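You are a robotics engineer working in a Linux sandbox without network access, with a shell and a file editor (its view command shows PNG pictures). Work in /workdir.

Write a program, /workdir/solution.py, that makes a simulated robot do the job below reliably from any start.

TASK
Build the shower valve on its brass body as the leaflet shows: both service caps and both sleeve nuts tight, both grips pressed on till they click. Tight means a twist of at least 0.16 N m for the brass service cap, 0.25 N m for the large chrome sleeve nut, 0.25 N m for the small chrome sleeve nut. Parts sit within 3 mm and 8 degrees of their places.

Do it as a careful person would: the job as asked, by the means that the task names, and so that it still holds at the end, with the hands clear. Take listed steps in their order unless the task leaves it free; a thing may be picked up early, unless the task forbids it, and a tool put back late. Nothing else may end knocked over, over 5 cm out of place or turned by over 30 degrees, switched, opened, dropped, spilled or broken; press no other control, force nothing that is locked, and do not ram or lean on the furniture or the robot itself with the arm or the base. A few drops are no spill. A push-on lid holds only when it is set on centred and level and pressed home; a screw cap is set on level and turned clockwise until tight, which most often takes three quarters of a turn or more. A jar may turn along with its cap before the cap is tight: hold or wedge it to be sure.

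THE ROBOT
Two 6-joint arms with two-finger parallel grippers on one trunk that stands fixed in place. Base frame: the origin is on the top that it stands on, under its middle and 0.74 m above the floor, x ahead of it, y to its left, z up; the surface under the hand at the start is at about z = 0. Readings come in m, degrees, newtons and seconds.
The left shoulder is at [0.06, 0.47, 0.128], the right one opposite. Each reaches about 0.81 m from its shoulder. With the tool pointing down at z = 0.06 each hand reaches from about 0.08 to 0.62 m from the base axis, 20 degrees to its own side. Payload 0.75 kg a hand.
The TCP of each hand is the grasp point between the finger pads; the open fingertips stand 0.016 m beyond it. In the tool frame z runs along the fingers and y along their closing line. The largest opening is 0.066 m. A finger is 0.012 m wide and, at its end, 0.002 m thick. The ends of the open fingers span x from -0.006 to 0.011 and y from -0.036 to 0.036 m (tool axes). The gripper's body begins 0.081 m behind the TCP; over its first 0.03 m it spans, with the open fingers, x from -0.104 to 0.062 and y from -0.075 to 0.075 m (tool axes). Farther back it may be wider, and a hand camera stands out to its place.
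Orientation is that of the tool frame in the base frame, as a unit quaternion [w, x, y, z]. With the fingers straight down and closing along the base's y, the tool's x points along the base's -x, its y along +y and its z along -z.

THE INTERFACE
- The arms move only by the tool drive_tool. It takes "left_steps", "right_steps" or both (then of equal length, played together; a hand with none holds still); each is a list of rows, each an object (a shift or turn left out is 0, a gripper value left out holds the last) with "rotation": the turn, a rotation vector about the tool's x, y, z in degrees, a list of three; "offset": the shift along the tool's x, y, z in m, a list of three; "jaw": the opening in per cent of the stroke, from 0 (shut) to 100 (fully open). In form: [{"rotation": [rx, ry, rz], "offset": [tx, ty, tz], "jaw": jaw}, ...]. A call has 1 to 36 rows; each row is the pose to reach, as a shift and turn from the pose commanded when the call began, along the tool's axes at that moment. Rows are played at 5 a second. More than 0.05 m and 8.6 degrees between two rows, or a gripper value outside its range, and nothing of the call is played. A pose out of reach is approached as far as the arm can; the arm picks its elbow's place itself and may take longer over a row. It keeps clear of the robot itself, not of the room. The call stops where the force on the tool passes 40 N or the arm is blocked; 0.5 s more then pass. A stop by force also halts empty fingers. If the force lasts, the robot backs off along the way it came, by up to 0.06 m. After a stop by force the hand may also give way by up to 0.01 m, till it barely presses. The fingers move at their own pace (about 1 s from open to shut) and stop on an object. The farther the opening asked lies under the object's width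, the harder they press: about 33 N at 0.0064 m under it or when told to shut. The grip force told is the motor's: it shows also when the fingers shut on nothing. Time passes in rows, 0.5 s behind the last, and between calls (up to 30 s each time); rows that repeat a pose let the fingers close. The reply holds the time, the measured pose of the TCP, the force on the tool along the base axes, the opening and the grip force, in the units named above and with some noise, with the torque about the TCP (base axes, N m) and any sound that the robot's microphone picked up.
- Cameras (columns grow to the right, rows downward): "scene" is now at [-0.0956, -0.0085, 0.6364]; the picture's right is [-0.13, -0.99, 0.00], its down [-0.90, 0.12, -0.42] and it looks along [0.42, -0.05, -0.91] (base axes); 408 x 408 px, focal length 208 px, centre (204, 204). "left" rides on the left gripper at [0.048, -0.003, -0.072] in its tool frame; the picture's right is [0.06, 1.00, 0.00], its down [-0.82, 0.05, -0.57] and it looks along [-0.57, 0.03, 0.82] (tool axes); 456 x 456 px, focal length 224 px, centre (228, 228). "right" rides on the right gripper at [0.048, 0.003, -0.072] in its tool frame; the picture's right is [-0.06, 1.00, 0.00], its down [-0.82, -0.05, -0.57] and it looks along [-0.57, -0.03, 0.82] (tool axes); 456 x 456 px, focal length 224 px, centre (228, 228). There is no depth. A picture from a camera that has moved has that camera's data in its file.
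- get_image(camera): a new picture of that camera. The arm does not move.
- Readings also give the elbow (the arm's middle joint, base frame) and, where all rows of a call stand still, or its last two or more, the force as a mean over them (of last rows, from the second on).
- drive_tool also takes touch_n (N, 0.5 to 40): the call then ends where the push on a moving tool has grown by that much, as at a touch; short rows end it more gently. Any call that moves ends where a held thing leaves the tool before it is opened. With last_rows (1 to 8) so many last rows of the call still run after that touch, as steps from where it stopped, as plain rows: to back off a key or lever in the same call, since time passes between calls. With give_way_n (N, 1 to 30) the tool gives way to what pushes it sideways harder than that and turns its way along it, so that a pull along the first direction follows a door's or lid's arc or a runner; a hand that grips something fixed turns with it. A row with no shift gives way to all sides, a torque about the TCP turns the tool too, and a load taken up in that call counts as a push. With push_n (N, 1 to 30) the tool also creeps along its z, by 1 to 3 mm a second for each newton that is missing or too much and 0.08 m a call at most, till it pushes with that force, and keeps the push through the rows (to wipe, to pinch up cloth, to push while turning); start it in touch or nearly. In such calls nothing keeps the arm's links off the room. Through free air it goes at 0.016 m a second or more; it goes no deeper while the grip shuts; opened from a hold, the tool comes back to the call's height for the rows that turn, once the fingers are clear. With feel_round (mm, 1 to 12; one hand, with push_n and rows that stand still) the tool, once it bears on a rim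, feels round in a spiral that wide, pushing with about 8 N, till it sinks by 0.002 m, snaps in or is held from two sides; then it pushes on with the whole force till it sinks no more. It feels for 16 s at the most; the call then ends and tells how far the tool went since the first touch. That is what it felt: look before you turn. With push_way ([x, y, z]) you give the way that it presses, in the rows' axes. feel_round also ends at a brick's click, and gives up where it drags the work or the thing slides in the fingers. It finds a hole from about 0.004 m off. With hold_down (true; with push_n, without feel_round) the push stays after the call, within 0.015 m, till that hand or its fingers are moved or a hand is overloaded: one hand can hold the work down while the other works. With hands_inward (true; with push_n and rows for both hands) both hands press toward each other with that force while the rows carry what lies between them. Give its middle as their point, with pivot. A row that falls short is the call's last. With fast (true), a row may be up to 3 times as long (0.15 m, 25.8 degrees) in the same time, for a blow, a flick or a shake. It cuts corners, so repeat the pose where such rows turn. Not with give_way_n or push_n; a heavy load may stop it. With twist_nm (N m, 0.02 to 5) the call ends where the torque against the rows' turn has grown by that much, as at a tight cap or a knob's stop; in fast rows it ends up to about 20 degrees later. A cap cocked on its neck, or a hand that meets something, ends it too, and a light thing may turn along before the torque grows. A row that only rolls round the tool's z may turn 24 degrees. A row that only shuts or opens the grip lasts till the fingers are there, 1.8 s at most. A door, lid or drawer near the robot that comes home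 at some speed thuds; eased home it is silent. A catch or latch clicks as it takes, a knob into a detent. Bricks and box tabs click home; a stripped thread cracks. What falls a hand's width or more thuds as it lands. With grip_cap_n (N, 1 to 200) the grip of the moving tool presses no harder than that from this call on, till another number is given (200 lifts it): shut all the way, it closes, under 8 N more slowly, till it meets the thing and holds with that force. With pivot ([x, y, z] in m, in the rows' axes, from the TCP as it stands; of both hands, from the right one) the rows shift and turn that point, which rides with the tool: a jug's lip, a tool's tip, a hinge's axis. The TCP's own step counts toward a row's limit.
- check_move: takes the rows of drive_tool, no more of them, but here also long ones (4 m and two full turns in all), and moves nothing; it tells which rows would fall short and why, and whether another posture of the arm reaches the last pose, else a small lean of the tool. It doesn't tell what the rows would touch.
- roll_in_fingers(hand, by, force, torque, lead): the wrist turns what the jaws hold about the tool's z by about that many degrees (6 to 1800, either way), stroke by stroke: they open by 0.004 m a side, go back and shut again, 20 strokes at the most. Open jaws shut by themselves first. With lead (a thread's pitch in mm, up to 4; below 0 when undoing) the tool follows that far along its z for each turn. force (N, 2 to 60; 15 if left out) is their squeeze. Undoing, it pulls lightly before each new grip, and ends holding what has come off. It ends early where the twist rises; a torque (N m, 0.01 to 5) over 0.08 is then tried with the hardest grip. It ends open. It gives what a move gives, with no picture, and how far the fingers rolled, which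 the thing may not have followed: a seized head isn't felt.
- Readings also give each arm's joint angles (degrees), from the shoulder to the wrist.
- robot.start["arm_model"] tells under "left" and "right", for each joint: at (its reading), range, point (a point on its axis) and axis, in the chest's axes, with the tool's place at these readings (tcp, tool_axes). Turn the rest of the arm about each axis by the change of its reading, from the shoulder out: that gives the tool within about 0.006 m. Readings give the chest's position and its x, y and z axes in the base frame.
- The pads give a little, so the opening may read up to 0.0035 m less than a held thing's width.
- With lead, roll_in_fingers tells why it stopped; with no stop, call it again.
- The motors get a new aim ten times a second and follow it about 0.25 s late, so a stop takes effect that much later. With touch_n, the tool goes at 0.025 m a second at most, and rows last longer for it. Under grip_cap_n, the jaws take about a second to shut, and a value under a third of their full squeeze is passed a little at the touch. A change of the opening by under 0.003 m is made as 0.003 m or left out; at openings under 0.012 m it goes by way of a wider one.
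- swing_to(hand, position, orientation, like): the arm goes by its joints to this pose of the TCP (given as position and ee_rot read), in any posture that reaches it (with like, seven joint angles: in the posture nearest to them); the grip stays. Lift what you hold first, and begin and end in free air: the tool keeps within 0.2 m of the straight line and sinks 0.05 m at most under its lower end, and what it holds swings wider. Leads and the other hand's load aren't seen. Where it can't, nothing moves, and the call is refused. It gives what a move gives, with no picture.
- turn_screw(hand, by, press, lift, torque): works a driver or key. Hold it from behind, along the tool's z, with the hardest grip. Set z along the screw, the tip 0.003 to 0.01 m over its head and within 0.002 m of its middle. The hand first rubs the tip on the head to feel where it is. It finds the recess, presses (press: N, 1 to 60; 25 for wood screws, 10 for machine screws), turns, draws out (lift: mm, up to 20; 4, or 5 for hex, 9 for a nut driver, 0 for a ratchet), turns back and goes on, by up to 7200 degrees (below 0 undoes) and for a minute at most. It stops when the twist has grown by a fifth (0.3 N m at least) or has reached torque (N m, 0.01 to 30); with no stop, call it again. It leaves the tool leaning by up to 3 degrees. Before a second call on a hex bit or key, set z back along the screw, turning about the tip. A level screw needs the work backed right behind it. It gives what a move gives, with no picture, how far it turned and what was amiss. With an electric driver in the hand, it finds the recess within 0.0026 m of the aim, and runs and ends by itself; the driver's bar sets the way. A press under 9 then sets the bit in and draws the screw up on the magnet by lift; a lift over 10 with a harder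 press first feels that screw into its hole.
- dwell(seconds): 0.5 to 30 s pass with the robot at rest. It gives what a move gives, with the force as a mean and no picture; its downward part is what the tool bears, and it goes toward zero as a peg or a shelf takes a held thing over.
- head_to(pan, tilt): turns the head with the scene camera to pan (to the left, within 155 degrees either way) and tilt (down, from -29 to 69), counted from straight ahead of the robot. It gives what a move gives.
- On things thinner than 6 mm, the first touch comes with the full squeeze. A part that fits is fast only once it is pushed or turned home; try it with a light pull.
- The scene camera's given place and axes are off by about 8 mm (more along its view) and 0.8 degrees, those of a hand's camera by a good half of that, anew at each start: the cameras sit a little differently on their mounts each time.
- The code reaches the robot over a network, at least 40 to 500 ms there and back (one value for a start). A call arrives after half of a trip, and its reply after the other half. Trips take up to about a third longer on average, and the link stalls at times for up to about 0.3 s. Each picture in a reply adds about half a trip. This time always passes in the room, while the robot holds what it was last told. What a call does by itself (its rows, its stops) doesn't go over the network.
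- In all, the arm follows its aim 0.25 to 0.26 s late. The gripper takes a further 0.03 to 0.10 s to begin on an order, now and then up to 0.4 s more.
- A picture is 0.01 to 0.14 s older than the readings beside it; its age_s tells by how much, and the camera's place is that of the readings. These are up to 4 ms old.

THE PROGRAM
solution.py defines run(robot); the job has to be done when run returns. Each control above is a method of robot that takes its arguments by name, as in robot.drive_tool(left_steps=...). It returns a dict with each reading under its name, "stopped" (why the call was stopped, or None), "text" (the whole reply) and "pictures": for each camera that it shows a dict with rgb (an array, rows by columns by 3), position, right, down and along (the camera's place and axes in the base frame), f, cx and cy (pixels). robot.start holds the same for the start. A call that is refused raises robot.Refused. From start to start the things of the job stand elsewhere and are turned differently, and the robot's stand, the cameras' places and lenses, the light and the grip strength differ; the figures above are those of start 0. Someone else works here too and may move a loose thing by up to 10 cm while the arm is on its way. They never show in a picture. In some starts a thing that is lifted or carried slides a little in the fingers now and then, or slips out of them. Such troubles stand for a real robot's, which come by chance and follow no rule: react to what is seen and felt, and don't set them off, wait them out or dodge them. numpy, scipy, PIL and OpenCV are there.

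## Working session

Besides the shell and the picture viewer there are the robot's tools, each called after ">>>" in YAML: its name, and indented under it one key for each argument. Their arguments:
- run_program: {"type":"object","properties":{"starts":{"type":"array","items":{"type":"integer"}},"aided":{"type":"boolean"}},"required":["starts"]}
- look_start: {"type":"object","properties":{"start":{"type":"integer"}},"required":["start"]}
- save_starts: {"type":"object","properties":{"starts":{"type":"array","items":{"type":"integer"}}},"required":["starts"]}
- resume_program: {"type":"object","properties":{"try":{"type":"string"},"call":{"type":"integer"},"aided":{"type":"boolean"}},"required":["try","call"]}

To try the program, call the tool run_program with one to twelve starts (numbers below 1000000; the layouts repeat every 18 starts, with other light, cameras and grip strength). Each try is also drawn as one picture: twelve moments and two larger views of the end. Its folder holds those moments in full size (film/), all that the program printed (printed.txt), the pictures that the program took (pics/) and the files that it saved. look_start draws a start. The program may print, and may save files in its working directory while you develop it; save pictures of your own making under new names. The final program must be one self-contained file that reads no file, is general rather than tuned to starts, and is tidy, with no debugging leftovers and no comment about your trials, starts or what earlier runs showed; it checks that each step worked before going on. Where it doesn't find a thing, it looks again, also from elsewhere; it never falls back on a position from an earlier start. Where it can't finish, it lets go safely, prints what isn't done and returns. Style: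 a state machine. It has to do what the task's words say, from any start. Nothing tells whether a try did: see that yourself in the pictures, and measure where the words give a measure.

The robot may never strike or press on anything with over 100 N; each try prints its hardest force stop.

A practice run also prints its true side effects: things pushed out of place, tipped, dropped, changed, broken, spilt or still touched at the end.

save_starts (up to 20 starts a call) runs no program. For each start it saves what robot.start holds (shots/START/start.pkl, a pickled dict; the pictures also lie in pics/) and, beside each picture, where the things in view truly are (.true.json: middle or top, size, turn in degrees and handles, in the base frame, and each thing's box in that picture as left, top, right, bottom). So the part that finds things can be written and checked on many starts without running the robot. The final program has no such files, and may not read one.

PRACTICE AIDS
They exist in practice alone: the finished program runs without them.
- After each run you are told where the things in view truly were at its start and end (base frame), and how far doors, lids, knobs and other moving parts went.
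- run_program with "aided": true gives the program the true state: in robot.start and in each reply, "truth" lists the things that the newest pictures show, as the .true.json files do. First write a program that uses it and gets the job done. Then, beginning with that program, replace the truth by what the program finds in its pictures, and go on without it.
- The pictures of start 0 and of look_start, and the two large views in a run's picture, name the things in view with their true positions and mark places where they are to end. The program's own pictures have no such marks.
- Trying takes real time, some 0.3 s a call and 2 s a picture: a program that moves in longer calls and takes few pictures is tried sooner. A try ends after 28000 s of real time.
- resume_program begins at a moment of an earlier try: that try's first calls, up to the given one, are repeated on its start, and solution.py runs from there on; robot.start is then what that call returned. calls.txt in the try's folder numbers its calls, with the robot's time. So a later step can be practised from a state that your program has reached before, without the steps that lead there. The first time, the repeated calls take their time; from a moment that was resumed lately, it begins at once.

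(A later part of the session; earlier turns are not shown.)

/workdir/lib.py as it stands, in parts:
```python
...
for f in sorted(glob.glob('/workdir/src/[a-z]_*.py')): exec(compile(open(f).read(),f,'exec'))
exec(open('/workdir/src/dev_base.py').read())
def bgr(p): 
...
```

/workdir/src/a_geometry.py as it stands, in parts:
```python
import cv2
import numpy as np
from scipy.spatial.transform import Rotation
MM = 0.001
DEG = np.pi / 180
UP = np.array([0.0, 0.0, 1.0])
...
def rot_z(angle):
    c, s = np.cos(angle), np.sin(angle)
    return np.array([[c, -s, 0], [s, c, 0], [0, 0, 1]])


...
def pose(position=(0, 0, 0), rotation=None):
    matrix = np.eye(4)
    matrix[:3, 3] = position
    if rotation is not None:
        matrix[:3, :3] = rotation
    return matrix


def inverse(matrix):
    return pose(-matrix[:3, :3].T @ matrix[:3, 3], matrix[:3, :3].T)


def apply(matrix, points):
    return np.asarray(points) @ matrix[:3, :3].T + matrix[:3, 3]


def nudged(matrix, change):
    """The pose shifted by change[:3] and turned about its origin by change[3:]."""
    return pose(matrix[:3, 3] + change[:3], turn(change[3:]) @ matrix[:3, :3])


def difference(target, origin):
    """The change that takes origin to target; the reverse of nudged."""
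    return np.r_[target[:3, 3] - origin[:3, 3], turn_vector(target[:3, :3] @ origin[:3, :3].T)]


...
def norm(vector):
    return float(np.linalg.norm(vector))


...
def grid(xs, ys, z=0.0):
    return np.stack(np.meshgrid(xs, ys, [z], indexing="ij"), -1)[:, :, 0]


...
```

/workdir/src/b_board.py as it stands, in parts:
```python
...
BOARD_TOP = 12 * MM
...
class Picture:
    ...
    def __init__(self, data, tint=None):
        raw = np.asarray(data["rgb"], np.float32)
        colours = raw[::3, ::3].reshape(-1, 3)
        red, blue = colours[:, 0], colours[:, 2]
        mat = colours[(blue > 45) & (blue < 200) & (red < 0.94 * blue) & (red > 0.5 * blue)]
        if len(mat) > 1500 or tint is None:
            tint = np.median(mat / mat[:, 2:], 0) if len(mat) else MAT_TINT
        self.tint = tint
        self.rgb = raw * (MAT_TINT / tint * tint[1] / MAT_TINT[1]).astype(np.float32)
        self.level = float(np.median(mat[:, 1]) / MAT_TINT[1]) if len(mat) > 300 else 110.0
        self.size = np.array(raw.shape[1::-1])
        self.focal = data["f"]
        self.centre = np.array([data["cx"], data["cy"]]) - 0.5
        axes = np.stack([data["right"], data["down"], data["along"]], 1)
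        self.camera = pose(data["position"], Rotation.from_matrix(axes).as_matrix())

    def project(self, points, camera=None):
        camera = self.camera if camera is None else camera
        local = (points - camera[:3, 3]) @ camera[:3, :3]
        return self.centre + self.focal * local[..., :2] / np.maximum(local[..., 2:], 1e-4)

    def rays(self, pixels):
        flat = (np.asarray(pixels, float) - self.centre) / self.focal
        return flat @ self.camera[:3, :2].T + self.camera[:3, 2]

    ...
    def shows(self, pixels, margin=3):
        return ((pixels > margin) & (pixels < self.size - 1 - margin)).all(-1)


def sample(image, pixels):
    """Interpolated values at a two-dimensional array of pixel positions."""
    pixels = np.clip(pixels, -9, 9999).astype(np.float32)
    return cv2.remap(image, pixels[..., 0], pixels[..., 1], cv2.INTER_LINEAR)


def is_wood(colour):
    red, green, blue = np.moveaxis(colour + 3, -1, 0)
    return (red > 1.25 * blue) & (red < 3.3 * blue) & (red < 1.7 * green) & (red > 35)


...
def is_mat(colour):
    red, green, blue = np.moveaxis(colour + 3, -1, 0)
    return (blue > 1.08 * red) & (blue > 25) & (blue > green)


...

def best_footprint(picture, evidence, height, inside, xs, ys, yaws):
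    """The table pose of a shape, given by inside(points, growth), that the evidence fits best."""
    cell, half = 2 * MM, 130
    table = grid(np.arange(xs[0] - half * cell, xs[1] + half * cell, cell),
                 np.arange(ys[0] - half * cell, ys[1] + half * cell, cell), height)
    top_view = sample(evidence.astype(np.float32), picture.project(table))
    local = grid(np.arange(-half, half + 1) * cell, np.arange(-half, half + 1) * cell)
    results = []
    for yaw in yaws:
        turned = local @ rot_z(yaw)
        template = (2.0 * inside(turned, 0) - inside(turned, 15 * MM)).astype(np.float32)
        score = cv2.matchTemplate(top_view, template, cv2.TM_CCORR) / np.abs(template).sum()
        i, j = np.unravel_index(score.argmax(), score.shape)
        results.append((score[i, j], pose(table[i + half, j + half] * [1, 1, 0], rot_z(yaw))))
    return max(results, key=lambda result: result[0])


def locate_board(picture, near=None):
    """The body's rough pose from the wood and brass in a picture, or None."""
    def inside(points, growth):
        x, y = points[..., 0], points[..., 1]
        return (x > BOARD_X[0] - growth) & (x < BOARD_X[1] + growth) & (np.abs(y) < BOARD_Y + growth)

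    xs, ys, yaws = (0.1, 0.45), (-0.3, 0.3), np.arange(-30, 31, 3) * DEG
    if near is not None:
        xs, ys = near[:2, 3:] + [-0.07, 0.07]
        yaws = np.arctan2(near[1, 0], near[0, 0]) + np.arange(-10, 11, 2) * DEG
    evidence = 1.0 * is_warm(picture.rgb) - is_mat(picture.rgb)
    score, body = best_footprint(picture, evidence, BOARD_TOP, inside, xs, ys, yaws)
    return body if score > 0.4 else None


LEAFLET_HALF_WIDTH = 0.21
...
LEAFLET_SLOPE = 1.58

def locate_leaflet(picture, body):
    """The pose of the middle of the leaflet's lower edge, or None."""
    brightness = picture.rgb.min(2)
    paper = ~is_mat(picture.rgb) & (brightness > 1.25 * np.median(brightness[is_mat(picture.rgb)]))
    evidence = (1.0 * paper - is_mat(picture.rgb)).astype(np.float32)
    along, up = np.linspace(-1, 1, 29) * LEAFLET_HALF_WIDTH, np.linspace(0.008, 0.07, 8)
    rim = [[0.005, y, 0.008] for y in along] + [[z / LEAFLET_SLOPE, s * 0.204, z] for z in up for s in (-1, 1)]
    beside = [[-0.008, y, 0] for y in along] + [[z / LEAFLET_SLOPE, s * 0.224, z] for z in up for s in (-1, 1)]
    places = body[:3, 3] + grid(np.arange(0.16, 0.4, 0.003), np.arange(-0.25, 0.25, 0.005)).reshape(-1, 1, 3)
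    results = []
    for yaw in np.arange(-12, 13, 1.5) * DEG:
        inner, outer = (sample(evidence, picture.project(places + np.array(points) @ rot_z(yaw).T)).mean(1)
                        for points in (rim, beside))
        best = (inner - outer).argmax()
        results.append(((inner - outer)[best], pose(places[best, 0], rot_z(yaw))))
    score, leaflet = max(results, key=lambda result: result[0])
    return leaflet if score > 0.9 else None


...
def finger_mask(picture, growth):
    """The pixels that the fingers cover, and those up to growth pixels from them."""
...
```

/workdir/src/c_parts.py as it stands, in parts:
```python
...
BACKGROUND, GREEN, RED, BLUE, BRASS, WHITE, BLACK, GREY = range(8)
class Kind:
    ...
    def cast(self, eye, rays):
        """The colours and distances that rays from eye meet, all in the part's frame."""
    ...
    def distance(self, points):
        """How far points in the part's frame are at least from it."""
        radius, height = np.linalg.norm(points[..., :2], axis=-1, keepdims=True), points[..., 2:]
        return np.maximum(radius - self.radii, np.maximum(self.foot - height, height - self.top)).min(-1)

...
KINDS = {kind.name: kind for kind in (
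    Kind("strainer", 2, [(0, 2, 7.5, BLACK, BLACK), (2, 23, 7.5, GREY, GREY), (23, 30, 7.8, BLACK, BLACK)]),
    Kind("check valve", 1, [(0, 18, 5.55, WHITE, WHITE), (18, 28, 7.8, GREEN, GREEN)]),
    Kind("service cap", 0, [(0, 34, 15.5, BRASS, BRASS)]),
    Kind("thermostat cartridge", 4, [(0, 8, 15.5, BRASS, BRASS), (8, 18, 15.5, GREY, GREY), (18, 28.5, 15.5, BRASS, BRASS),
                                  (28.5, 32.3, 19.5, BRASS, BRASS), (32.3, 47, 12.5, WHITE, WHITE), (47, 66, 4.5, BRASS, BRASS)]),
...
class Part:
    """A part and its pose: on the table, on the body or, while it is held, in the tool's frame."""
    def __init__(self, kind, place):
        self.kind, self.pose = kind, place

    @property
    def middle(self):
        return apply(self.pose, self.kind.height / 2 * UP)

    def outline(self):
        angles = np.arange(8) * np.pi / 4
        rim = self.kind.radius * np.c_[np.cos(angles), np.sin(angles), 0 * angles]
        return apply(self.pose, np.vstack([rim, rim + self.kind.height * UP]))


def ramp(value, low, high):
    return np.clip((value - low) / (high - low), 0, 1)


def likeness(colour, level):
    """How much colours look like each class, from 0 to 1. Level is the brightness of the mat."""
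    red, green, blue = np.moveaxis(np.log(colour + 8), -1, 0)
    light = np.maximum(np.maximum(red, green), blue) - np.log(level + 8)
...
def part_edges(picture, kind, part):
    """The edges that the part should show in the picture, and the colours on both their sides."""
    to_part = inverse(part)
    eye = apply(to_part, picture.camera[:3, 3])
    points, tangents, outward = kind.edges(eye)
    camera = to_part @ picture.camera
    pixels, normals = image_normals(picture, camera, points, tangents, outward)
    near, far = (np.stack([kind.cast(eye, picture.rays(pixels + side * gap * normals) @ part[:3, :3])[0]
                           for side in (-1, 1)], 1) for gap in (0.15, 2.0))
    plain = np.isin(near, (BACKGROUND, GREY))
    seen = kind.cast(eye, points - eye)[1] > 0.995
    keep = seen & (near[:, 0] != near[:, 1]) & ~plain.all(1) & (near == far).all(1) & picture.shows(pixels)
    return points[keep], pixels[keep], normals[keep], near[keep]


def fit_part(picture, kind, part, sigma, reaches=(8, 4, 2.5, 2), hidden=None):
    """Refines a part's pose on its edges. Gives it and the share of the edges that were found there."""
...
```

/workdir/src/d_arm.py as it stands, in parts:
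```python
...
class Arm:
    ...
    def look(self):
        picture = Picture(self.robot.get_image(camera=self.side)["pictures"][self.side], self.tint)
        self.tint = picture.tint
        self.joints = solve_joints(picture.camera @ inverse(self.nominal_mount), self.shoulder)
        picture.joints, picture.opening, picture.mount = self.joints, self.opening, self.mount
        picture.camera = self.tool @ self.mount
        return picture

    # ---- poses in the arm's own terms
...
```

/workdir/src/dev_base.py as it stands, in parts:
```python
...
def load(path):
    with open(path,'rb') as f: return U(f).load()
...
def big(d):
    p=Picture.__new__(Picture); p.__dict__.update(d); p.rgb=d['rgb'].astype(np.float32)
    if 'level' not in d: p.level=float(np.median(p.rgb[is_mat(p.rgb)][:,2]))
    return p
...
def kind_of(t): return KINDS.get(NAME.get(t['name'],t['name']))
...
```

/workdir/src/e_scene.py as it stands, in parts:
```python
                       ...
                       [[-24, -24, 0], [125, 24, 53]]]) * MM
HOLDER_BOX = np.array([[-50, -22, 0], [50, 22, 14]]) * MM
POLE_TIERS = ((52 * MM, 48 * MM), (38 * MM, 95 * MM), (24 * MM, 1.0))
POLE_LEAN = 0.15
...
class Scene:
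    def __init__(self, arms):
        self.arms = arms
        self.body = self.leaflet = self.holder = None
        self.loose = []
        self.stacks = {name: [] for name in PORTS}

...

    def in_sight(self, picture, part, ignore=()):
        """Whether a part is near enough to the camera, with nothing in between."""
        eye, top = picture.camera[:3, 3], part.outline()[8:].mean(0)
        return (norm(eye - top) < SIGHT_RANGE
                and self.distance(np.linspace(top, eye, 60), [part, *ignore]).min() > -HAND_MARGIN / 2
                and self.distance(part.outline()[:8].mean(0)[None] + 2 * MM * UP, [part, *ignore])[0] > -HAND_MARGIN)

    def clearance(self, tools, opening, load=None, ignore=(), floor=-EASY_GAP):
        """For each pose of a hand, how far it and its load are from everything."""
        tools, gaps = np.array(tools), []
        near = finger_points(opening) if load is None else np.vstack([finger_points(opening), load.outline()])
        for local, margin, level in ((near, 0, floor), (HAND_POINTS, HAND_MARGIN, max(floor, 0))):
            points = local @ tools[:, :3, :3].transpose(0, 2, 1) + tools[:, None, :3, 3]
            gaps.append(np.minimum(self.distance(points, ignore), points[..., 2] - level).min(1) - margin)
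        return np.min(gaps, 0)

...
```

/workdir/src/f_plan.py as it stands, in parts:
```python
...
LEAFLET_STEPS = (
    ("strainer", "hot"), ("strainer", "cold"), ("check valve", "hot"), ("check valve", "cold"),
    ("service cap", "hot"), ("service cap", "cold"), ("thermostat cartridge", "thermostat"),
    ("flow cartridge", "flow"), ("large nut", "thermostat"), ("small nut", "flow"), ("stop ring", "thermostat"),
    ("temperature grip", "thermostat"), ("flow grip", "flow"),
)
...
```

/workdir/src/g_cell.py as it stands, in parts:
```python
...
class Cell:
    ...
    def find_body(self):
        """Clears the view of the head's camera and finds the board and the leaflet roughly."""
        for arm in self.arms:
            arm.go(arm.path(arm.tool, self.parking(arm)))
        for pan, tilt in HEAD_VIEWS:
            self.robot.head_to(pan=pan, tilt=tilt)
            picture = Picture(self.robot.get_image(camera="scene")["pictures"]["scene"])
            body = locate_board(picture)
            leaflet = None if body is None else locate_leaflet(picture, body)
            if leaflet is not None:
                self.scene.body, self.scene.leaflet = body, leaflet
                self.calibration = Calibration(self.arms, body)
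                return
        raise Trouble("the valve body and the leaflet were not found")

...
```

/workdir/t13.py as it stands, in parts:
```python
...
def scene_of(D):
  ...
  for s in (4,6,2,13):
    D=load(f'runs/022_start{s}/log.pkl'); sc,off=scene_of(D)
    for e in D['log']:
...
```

View /workdir/v/bad.png

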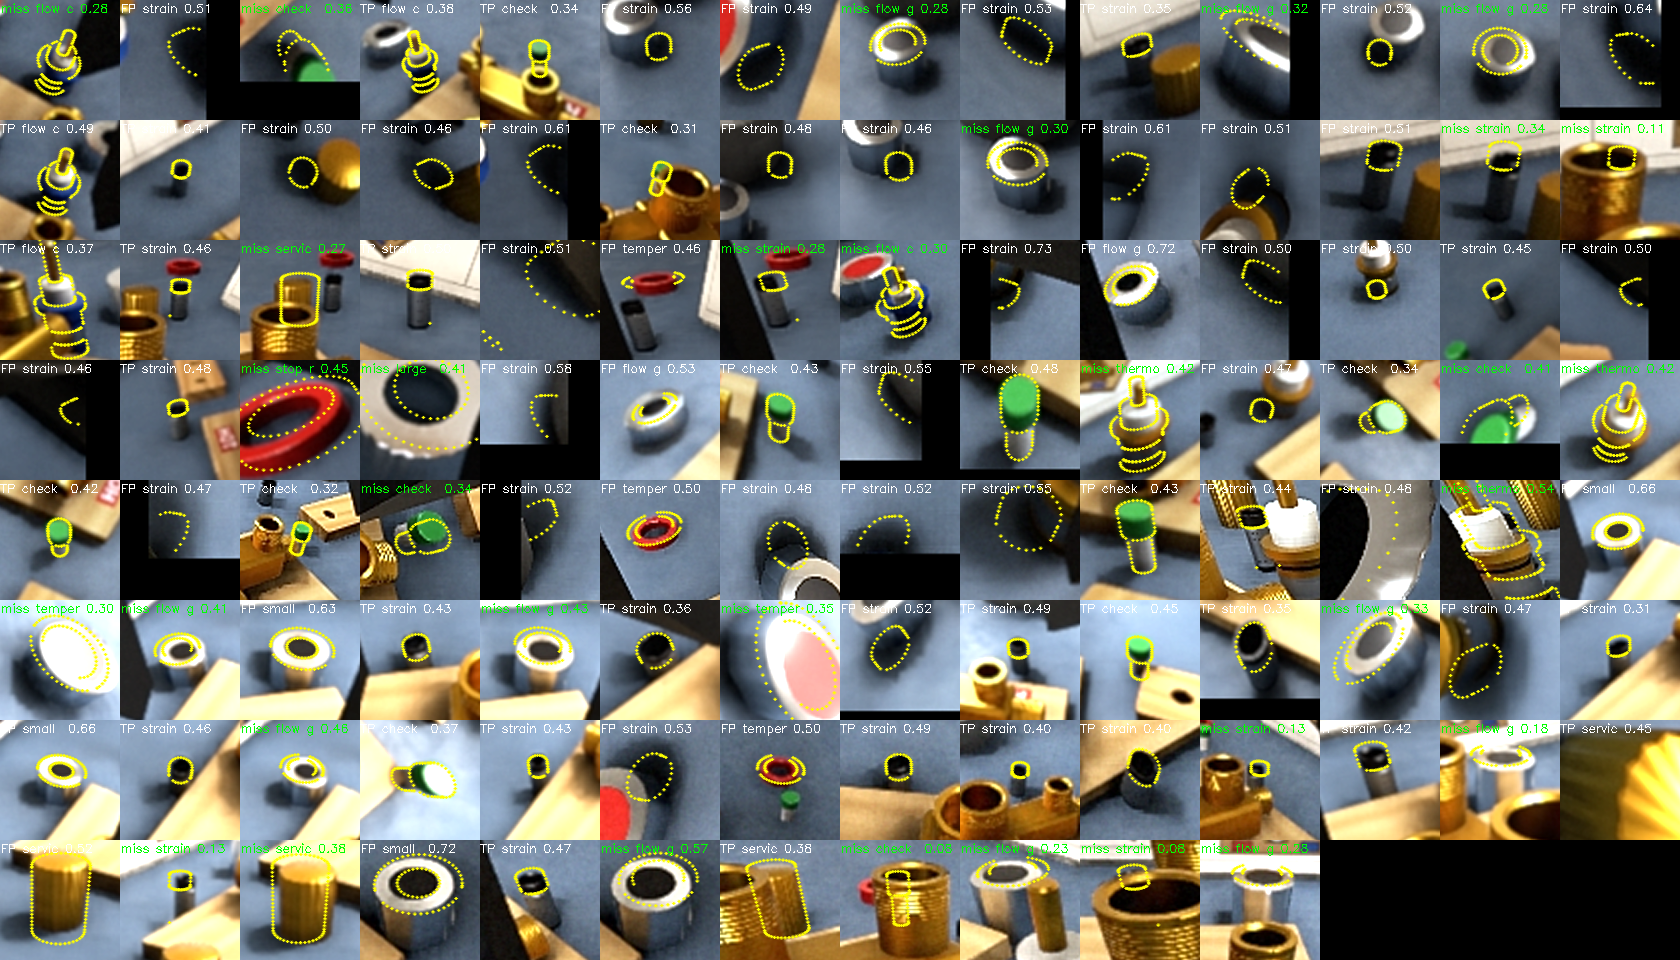

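```bash
cd /workdir; git init -q 2>/dev/null; git add src *.py *.md *.sh >/dev/null 2>&1; git -c user.name=x -c user.email=x@x commit -qm wip >/dev/null 2>&1
mv src/e_spot.py src/c_spot.py
cat > src/c_spot.py <<'E'


# --------------------------------------------------------------------------
# Finding the loose things in a hand camera's picture.
# --------------------------------------------------------------------------

SIGHT_RANGE = 0.45
SURE, LIKELY, UNLIKE = 0.55, 0.4, 0.22
TABLE_SIGMA = [10 * MM, 10 * MM, 1e-6, 1e-5, 1e-5, 1e-5]
HOLDER_BOX = np.array([[-50, -22, 0], [50, 22, 14]]) * MM


def resemblance(picture, part):
    """How well the colours in and around a part's outline agree with it, up to 1; None if it is out of view."""
    corners = picture.project(part.outline())
    low, high = corners.min(0), corners.max(0)
    if (high - low).max() > 400:
        return None
    rim = max(0.15 * (high - low).min(), 3)
    pixels = grid(*np.linspace(low - rim, high + rim, 30).T)[..., :2]
    eye = apply(inverse(part.pose), picture.camera[:3, 3])
    colours = part.kind.cast(eye, picture.rays(pixels) @ part.pose[:3, :3])[0]
    column, row = np.clip(pixels.round().astype(int), 0, picture.size - 1).transpose(2, 0, 1)
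    visible = picture.shows(pixels, 0) & ~picture.fingers[row, column]
    inside = colours != BACKGROUND
    near = visible & (cv2.dilate(inside.astype(np.uint8), np.ones((7, 7))) > 0) & (colours != GREY)
    colours, classes = colours[near], picture.classes[row[near], column[near]]
    counts = np.bincount(colours, minlength=8)
    if (visible & inside).sum() < 0.8 * inside.sum() or np.count_nonzero(counts) < 2:
        return None
    scores = [classes[colours == c, c].mean() - classes[colours != c, c].mean() for c in np.flatnonzero(counts)]
    return float(np.exp(np.average(np.log(np.maximum(scores, 0.08)), weights=counts[counts > 0] ** 0.5)))


def key_spots(picture, kind):
    """Places on the table where the picture shows a disc like the kind's key tier."""
    cell, key = 2 * MM, kind.key
    span = np.arange(-0.36, 0.36, cell)
    table = picture.camera[:3, 3] * [1, 1, 0] + grid(span, span, (kind.foot[key] + kind.top[key]) / 2)
    evidence = np.where(picture.fingers, 0, picture.classes[..., kind.colours[key, 1]])
    radius = np.linalg.norm(grid(np.arange(-14, 15), np.arange(-14, 15)), axis=2) * cell
    disc, rim = radius < kind.radii[key], np.abs(radius - kind.radii[key] - 4 * MM) < 2.5 * MM
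    response = cv2.filter2D(sample(evidence, picture.project(table)), -1, disc / disc.sum() - rim / rim.sum())
    return table[(response > 0.25) & (response == cv2.dilate(response, np.ones((9, 9))))] * [1, 1, 0]


def examine(picture, part):
    """The part as this picture shows it near its place, with its resemblance as its score; None if out of view."""
    score = resemblance(picture, part)
    if score is None:
        return None
    fitted = Part(part.kind, fit_part(picture, part.kind, part.pose, TABLE_SIGMA, (5, 3, 2))[0])
    fitted.score = resemblance(picture, fitted) or 0.0
    if fitted.score < 0.8 * score:
        fitted.pose, fitted.score = part.pose, score
    fitted.weight = norm(picture.camera[:3, 3] - fitted.middle) ** -2
    return fitted


def locate_holder(picture, body):
    """The pose of the wooden holder, or None."""
    def inside(points, growth):
        return (np.abs(points[..., :2]) < HOLDER_BOX[1, :2] + growth).all(-1)

    evidence = np.where(picture.fingers, 0.0, 1.0 * is_wood(picture.rgb) - is_mat(picture.rgb))
    xs, ys = picture.camera[:2, 3:] + [-0.25, 0.25]
    score, holder = best_footprint(picture, evidence, 10 * MM, inside, xs, ys, np.arange(0, 180, 10) * DEG, 0.08)
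    return holder if score > 0.65 and norm(holder[:3, 3] - apply(body, [0.05, 0, 0])) > 0.11 else None
E
python3 - <<'E'
s=open('src/b_board.py').read()
s=s.replace('''def best_footprint(picture, evidence, height, inside, xs, ys, yaws):''','''def best_footprint(picture, evidence, height, inside, xs, ys, yaws, extent):''')
s=s.replace("    cell, half = 2 * MM, 130\n","    cell = 2 * MM\n    half = int(extent / cell)\n")
s=s.replace("best_footprint(picture, evidence, BOARD_TOP, inside, xs, ys, yaws)","best_footprint(picture, evidence, BOARD_TOP, inside, xs, ys, yaws, 0.23)")
a=s.index('def locate_leaflet'); b=s.index('# ----',a)
s=s[:a]+'''def locate_leaflet(pictures, near, spread):
    """The pose of the middle of the leaflet's lower edge, within spread (x, y, yaw) of a pose; or None."""
    along, up = np.linspace(-1, 1, 29) * LEAFLET_HALF_WIDTH, np.linspace(0.008, 0.07, 8)
    rim = [[0.005, y, 0.008] for y in along] + [[z / LEAFLET_SLOPE, s * 0.204, z] for z in up for s in (-1, 1)]
    beside = [[-0.008, y, 0] for y in along] + [[z / LEAFLET_SLOPE, s * 0.224, z] for z in up for s in (-1, 1)]
    xs, ys, yaws = (np.arange(-width, width, step) for width, step in zip(spread, (3 * MM, 5 * MM, 1.5 * DEG)))
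    places = apply(near, grid(xs, ys)).reshape(-1, 1, 3)
    turns = [near[:3, :3] @ rot_z(yaw) for yaw in yaws]
    scores = np.zeros((len(turns), len(places)))
    for picture in pictures:
        mat = is_mat(picture.rgb)
        paper = ~mat & (picture.rgb.min(2) > 0.95 * picture.level)
        evidence = np.where(picture.fingers, 0, 1.0 * paper - mat).astype(np.float32)
        for score, turned in zip(scores, turns):
            for sign, points in ((1, rim), (-1, beside)):
                score += sign * sample(evidence, picture.project(places + np.array(points) @ turned.T)).mean(1)
    i, j = np.unravel_index(scores.argmax(), scores.shape)
    return pose(places[j, 0], turns[i]) if scores[i, j] > 0.9 else None


'''+s[b:]
s=s.replace('''        self.camera = pose(data["position"], Rotation.from_matrix(axes).as_matrix())
''','''        self.camera = pose(data["position"], Rotation.from_matrix(axes).as_matrix())
        self.fingers = np.zeros(raw.shape[:2], bool)

    @cached_property
    def classes(self):
        return likeness(self.rgb, self.level)
''')
open('src/b_board.py','w').write(s)
s=open('src/a_geometry.py').read()
s=s.replace("import cv2\n","from collections import Counter\nfrom functools import cached_property\n\nimport cv2\n",1)
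open('src/a_geometry.py','w').write(s)
s=open('src/c_parts.py').read()
s=s.replace('''        self.kind, self.pose = kind, place

''','''        self.kind, self.pose = kind, place
        self.score, self.weight = 0.0, 0.0

    @property
    def belief(self):
        return self.score * self.weight / (self.weight + 3)

    def absorb(self, seen):
        """Takes in a sighting; near and recent ones count most."""
        self.weight = 0.75 * self.weight + seen.weight
        share = seen.weight / self.weight
        self.score += share * (seen.score - self.score)
        if seen.score > LIKELY:
            self.pose = nudged(self.pose, share * difference(seen.pose, self.pose))

    def overlaps(self, other):
        return norm((self.middle - other.middle)[:2]) < 0.85 * (self.kind.radius + other.kind.radius)

''')
open('src/c_parts.py','w').write(s)
s=open('src/d_arm.py').read()
s=s.replace('''        picture.camera = self.tool @ self.mount
''','''        picture.camera = self.tool @ self.mount
        picture.fingers = finger_mask(picture, 2)
''')
open('src/d_arm.py','w').write(s)
s=open('src/e_scene.py').read()
s=s.replace("HOLDER_BOX = np.array([[-50, -22, 0], [50, 22, 14]]) * MM\n","")
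s=s.replace('''        self.loose = []
''','''        self.loose, self.candidates = [], []
        self.unfitted = Counter(KINDS[name] for name, _ in LEAFLET_STEPS)
''')
a=s.index('    def in_sight'); b=s.index('    def clearance')
s=s[:a]+'''    def in_sight(self, picture, part):
        """Whether a part stands in a free place near enough to the camera, with nothing in between."""
        eye, top = picture.camera[:3, 3], part.outline()[8:].mean(0)
        way = np.vstack([part.pose[:3, 3] + 4 * MM * UP, np.linspace(top, eye, 60)])
        return (norm(eye - top) < SIGHT_RANGE
                and self.distance(way, [other for other in self.loose if part.overlaps(other)]).min() > -2 * MM)

    def take_in(self, pictures):
        """Brings the loose things up to date: weighs old and new candidates in all the pictures."""
        for picture in pictures:
            holder = locate_holder(picture, self.body)
            self.holder = self.holder if holder is None else holder
        for picture in pictures:
            for kind in +self.unfitted:
                for place in key_spots(picture, kind):
                    self.propose(picture, Part(kind, pose(place)))
        for picture in pictures:
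            for part in self.candidates:
                seen = examine(picture, part) if self.in_sight(picture, part) else None
                if seen:
                    part.absorb(seen)
        self.candidates = sorted((part for part in self.candidates if part.belief > UNLIKE), key=lambda part: -part.belief)
        self.loose, wanted = [], self.unfitted.copy()
        for part in self.candidates:
            if wanted[part.kind] > 0 and not any(part.overlaps(other) for other in self.loose):
                self.loose.append(part)
                wanted[part.kind] -= 1

    def propose(self, picture, part):
        def known():
            return any(other.kind is part.kind and norm(other.middle - part.middle) < 6 * MM for other in self.candidates)

        if not known() and self.in_sight(picture, part) and (resemblance(picture, part) or 0) > UNLIKE:
            part = examine(picture, part)
            if part.score > LIKELY and not known():
                self.candidates.append(Part(part.kind, part.pose))

'''+s[b:]
open('src/e_scene.py','w').write(s)
s=open('src/g_cell.py').read()
s=s.replace("locate_leaflet(picture, body)","locate_leaflet([picture], body @ pose([0.28, 0, 0]), (0.12, 0.25, 12 * DEG))")
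open('src/g_cell.py','w').write(s)
s=open('src/dev_base.py').read()
s=s.replace("    return p\ndef keep","    if 'mount' in d: p.fingers=finger_mask(p,2)\n    return p\ndef keep")
open('src/dev_base.py','w').write(s)
E
cat > t15.py <<'E'
from lib import *
from t13 import scene_of
def report(sc,truth,off,tag):
    T=[Part(kind_of(t),pose(off(t['centre']))) for t in truth if kind_of(t)]; out=[]
    for p in sc.loose:
        d=min([norm(t.middle-p.middle) for t in T if t.kind is p.kind]+[9]); out.append(f'{p.kind.name[:7]} {p.belief:.2f}'+(f' OFF{d/MM:.0f}' if d>0.004 else ''))
    rest=[f'{c.kind.name[:7]} {c.belief:.2f}' for c in sc.candidates if c not in sc.loose and not any(c.overlaps(p) for p in sc.loose)][:3]
    print(tag,len(sc.loose),len(sc.candidates),', '.join(out),'|',rest)
for s in (4,6,2,13):
    D=load(f'runs/022_start{s}/log.pkl'); sc,off=scene_of(D); holder,leaf=sc.holder,sc.leaflet; sc.holder=None
    P=[big(e['pic']) for e in D['log'] if e['tag']!='hover']; t0=time.time()
    sc.leaflet=locate_leaflet(P,D['leaflet'],(0.035,0.035,4*DEG)); t1=time.time()
    print('leaflet',apply(inverse(D['leaflet']),leaf[:3,3])[:2]/MM,'->',apply(inverse(sc.leaflet),leaf[:3,3])[:2]/MM,np.arctan2(sc.leaflet[1,0],sc.leaflet[0,0])/DEG)
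    sc.take_in(P); print('holder',difference(sc.holder,holder)[[0,1,5]]/[MM,MM,DEG],'t',round(t1-t0,1),round(time.time()-t1,1))
    report(sc,D['seen'],off,s)
    seen=list(D['seen'])
    for e in D['log']:
        if e['tag']=='hover': sc.take_in([big(e['pic'])]); seen+=e['truth']
    report(sc,seen,off,'  after')
E
python3 t15.py
```

```text
leaflet [-17.48   8.01] -> [5.47 3.11] 0.5000000000000003
holder [ -6.78  -3.86 180.  ] t 0.4 9.7
4 13 26 tempera 0.80 OFF5, large n 0.79 OFF5, small n 0.75 OFF5, service 0.72 OFF5, service 0.69 OFF6, thermos 0.68 OFF5, flow ca 0.65 OFF5, check v 0.64 OFF6, check v 0.58 OFF5, straine 0.55 OFF7, straine 0.54 OFF4, flow gr 0.49 OFF6, stop ri 0.45 OFF7 | []
  after 13 36 tempera 0.85 OFF5, thermos 0.81 OFF5, large n 0.80 OFF5, check v 0.78 OFF6, service 0.77 OFF4, small n 0.76 OFF5, service 0.73 OFF6, straine 0.68 OFF5, stop ri 0.66 OFF8, check v 0.64 OFF5, flow ca 0.62 OFF5, flow gr 0.60 OFF5, straine 0.57 OFF7 | ['straine 0.51', 'flow gr 0.36', 'service 0.26']
leaflet [-7.47  3.01] -> [6.63 2.78] 0.5000000000000001
holder [ -3.86   1.31 180.  ] t 0.4 6.7
6 13 25 tempera 0.79 OFF6, large n 0.74 OFF7, service 0.72 OFF6, small n 0.69 OFF4, check v 0.68 OFF5, flow gr 0.67 OFF6, thermos 0.66 OFF6, flow ca 0.66 OFF6, service 0.64 OFF5, stop ri 0.62 OFF6, straine 0.62 OFF5, straine 0.61 OFF4, check v 0.60 OFF6 | []
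  after 13 28 tempera 0.87 OFF5, service 0.85 OFF6, flow ca 0.81 OFF6, service 0.80 OFF5, check v 0.80 OFF5, thermos 0.80 OFF5, flow gr 0.76 OFF6, small n 0.75, large n 0.75 OFF5, check v 0.72 OFF6, straine 0.72 OFF5, stop ri 0.67 OFF6, straine 0.58 | []
leaflet [5.77 2.78] -> [7.86 2.51] 0.5000000000000001
holder [ -5.33   1.05 180.  ] t 0.4 7.2
2 13 30 tempera 0.80 OFF5, large n 0.79 OFF6, flow gr 0.72 OFF5, small n 0.71 OFF5, flow ca 0.68 OFF5, service 0.68 OFF7, straine 0.68 OFF6, check v 0.65 OFF6, thermos 0.65 OFF6, straine 0.64 OFF5, stop ri 0.60 OFF5, service 0.57 OFF5, check v 0.57 OFF5 | ['straine 0.32', 'straine 0.28']
  after 13 31 tempera 0.83 OFF4, flow gr 0.82 OFF4, large n 0.81 OFF6, flow ca 0.81 OFF5, service 0.80 OFF6, check v 0.77 OFF7, small n 0.72 OFF5, service 0.72 OFF5, straine 0.70 OFF5, thermos 0.69 OFF6, straine 0.66 OFF5, stop ri 0.65 OFF6, check v 0.50 OFF5 | ['straine 0.32', 'straine 0.25']
leaflet [ 15.37 -14.74] -> [ 8.45 -4.59] -2.4999999999999996
holder [ -3.41   2.87 179.  ] t 0.4 7.9
13 13 31 large n 0.76 OFF4, service 0.75 OFF5, small n 0.75 OFF4, thermos 0.75 OFF4, tempera 0.73 OFF5, check v 0.72 OFF5, flow gr 0.66 OFF5, flow ca 0.65, service 0.61 OFF4, straine 0.61 OFF5, stop ri 0.58 OFF5, check v 0.56 OFF5, straine 0.48 OFF6 | ['straine 0.29']
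  after 13 31 service 0.81 OFF5, thermos 0.80 OFF4, tempera 0.79 OFF5, flow ca 0.77, check v 0.77 OFF5, service 0.75 OFF6, large n 0.74 OFF4, small n 0.73 OFF5, flow gr 0.66 OFF5, check v 0.66 OFF6, stop ri 0.65 OFF5, straine 0.64 OFF5, straine 0.48 OFF4 | ['straine 0.39', 'straine 0.33', 'straine 0.29']
```

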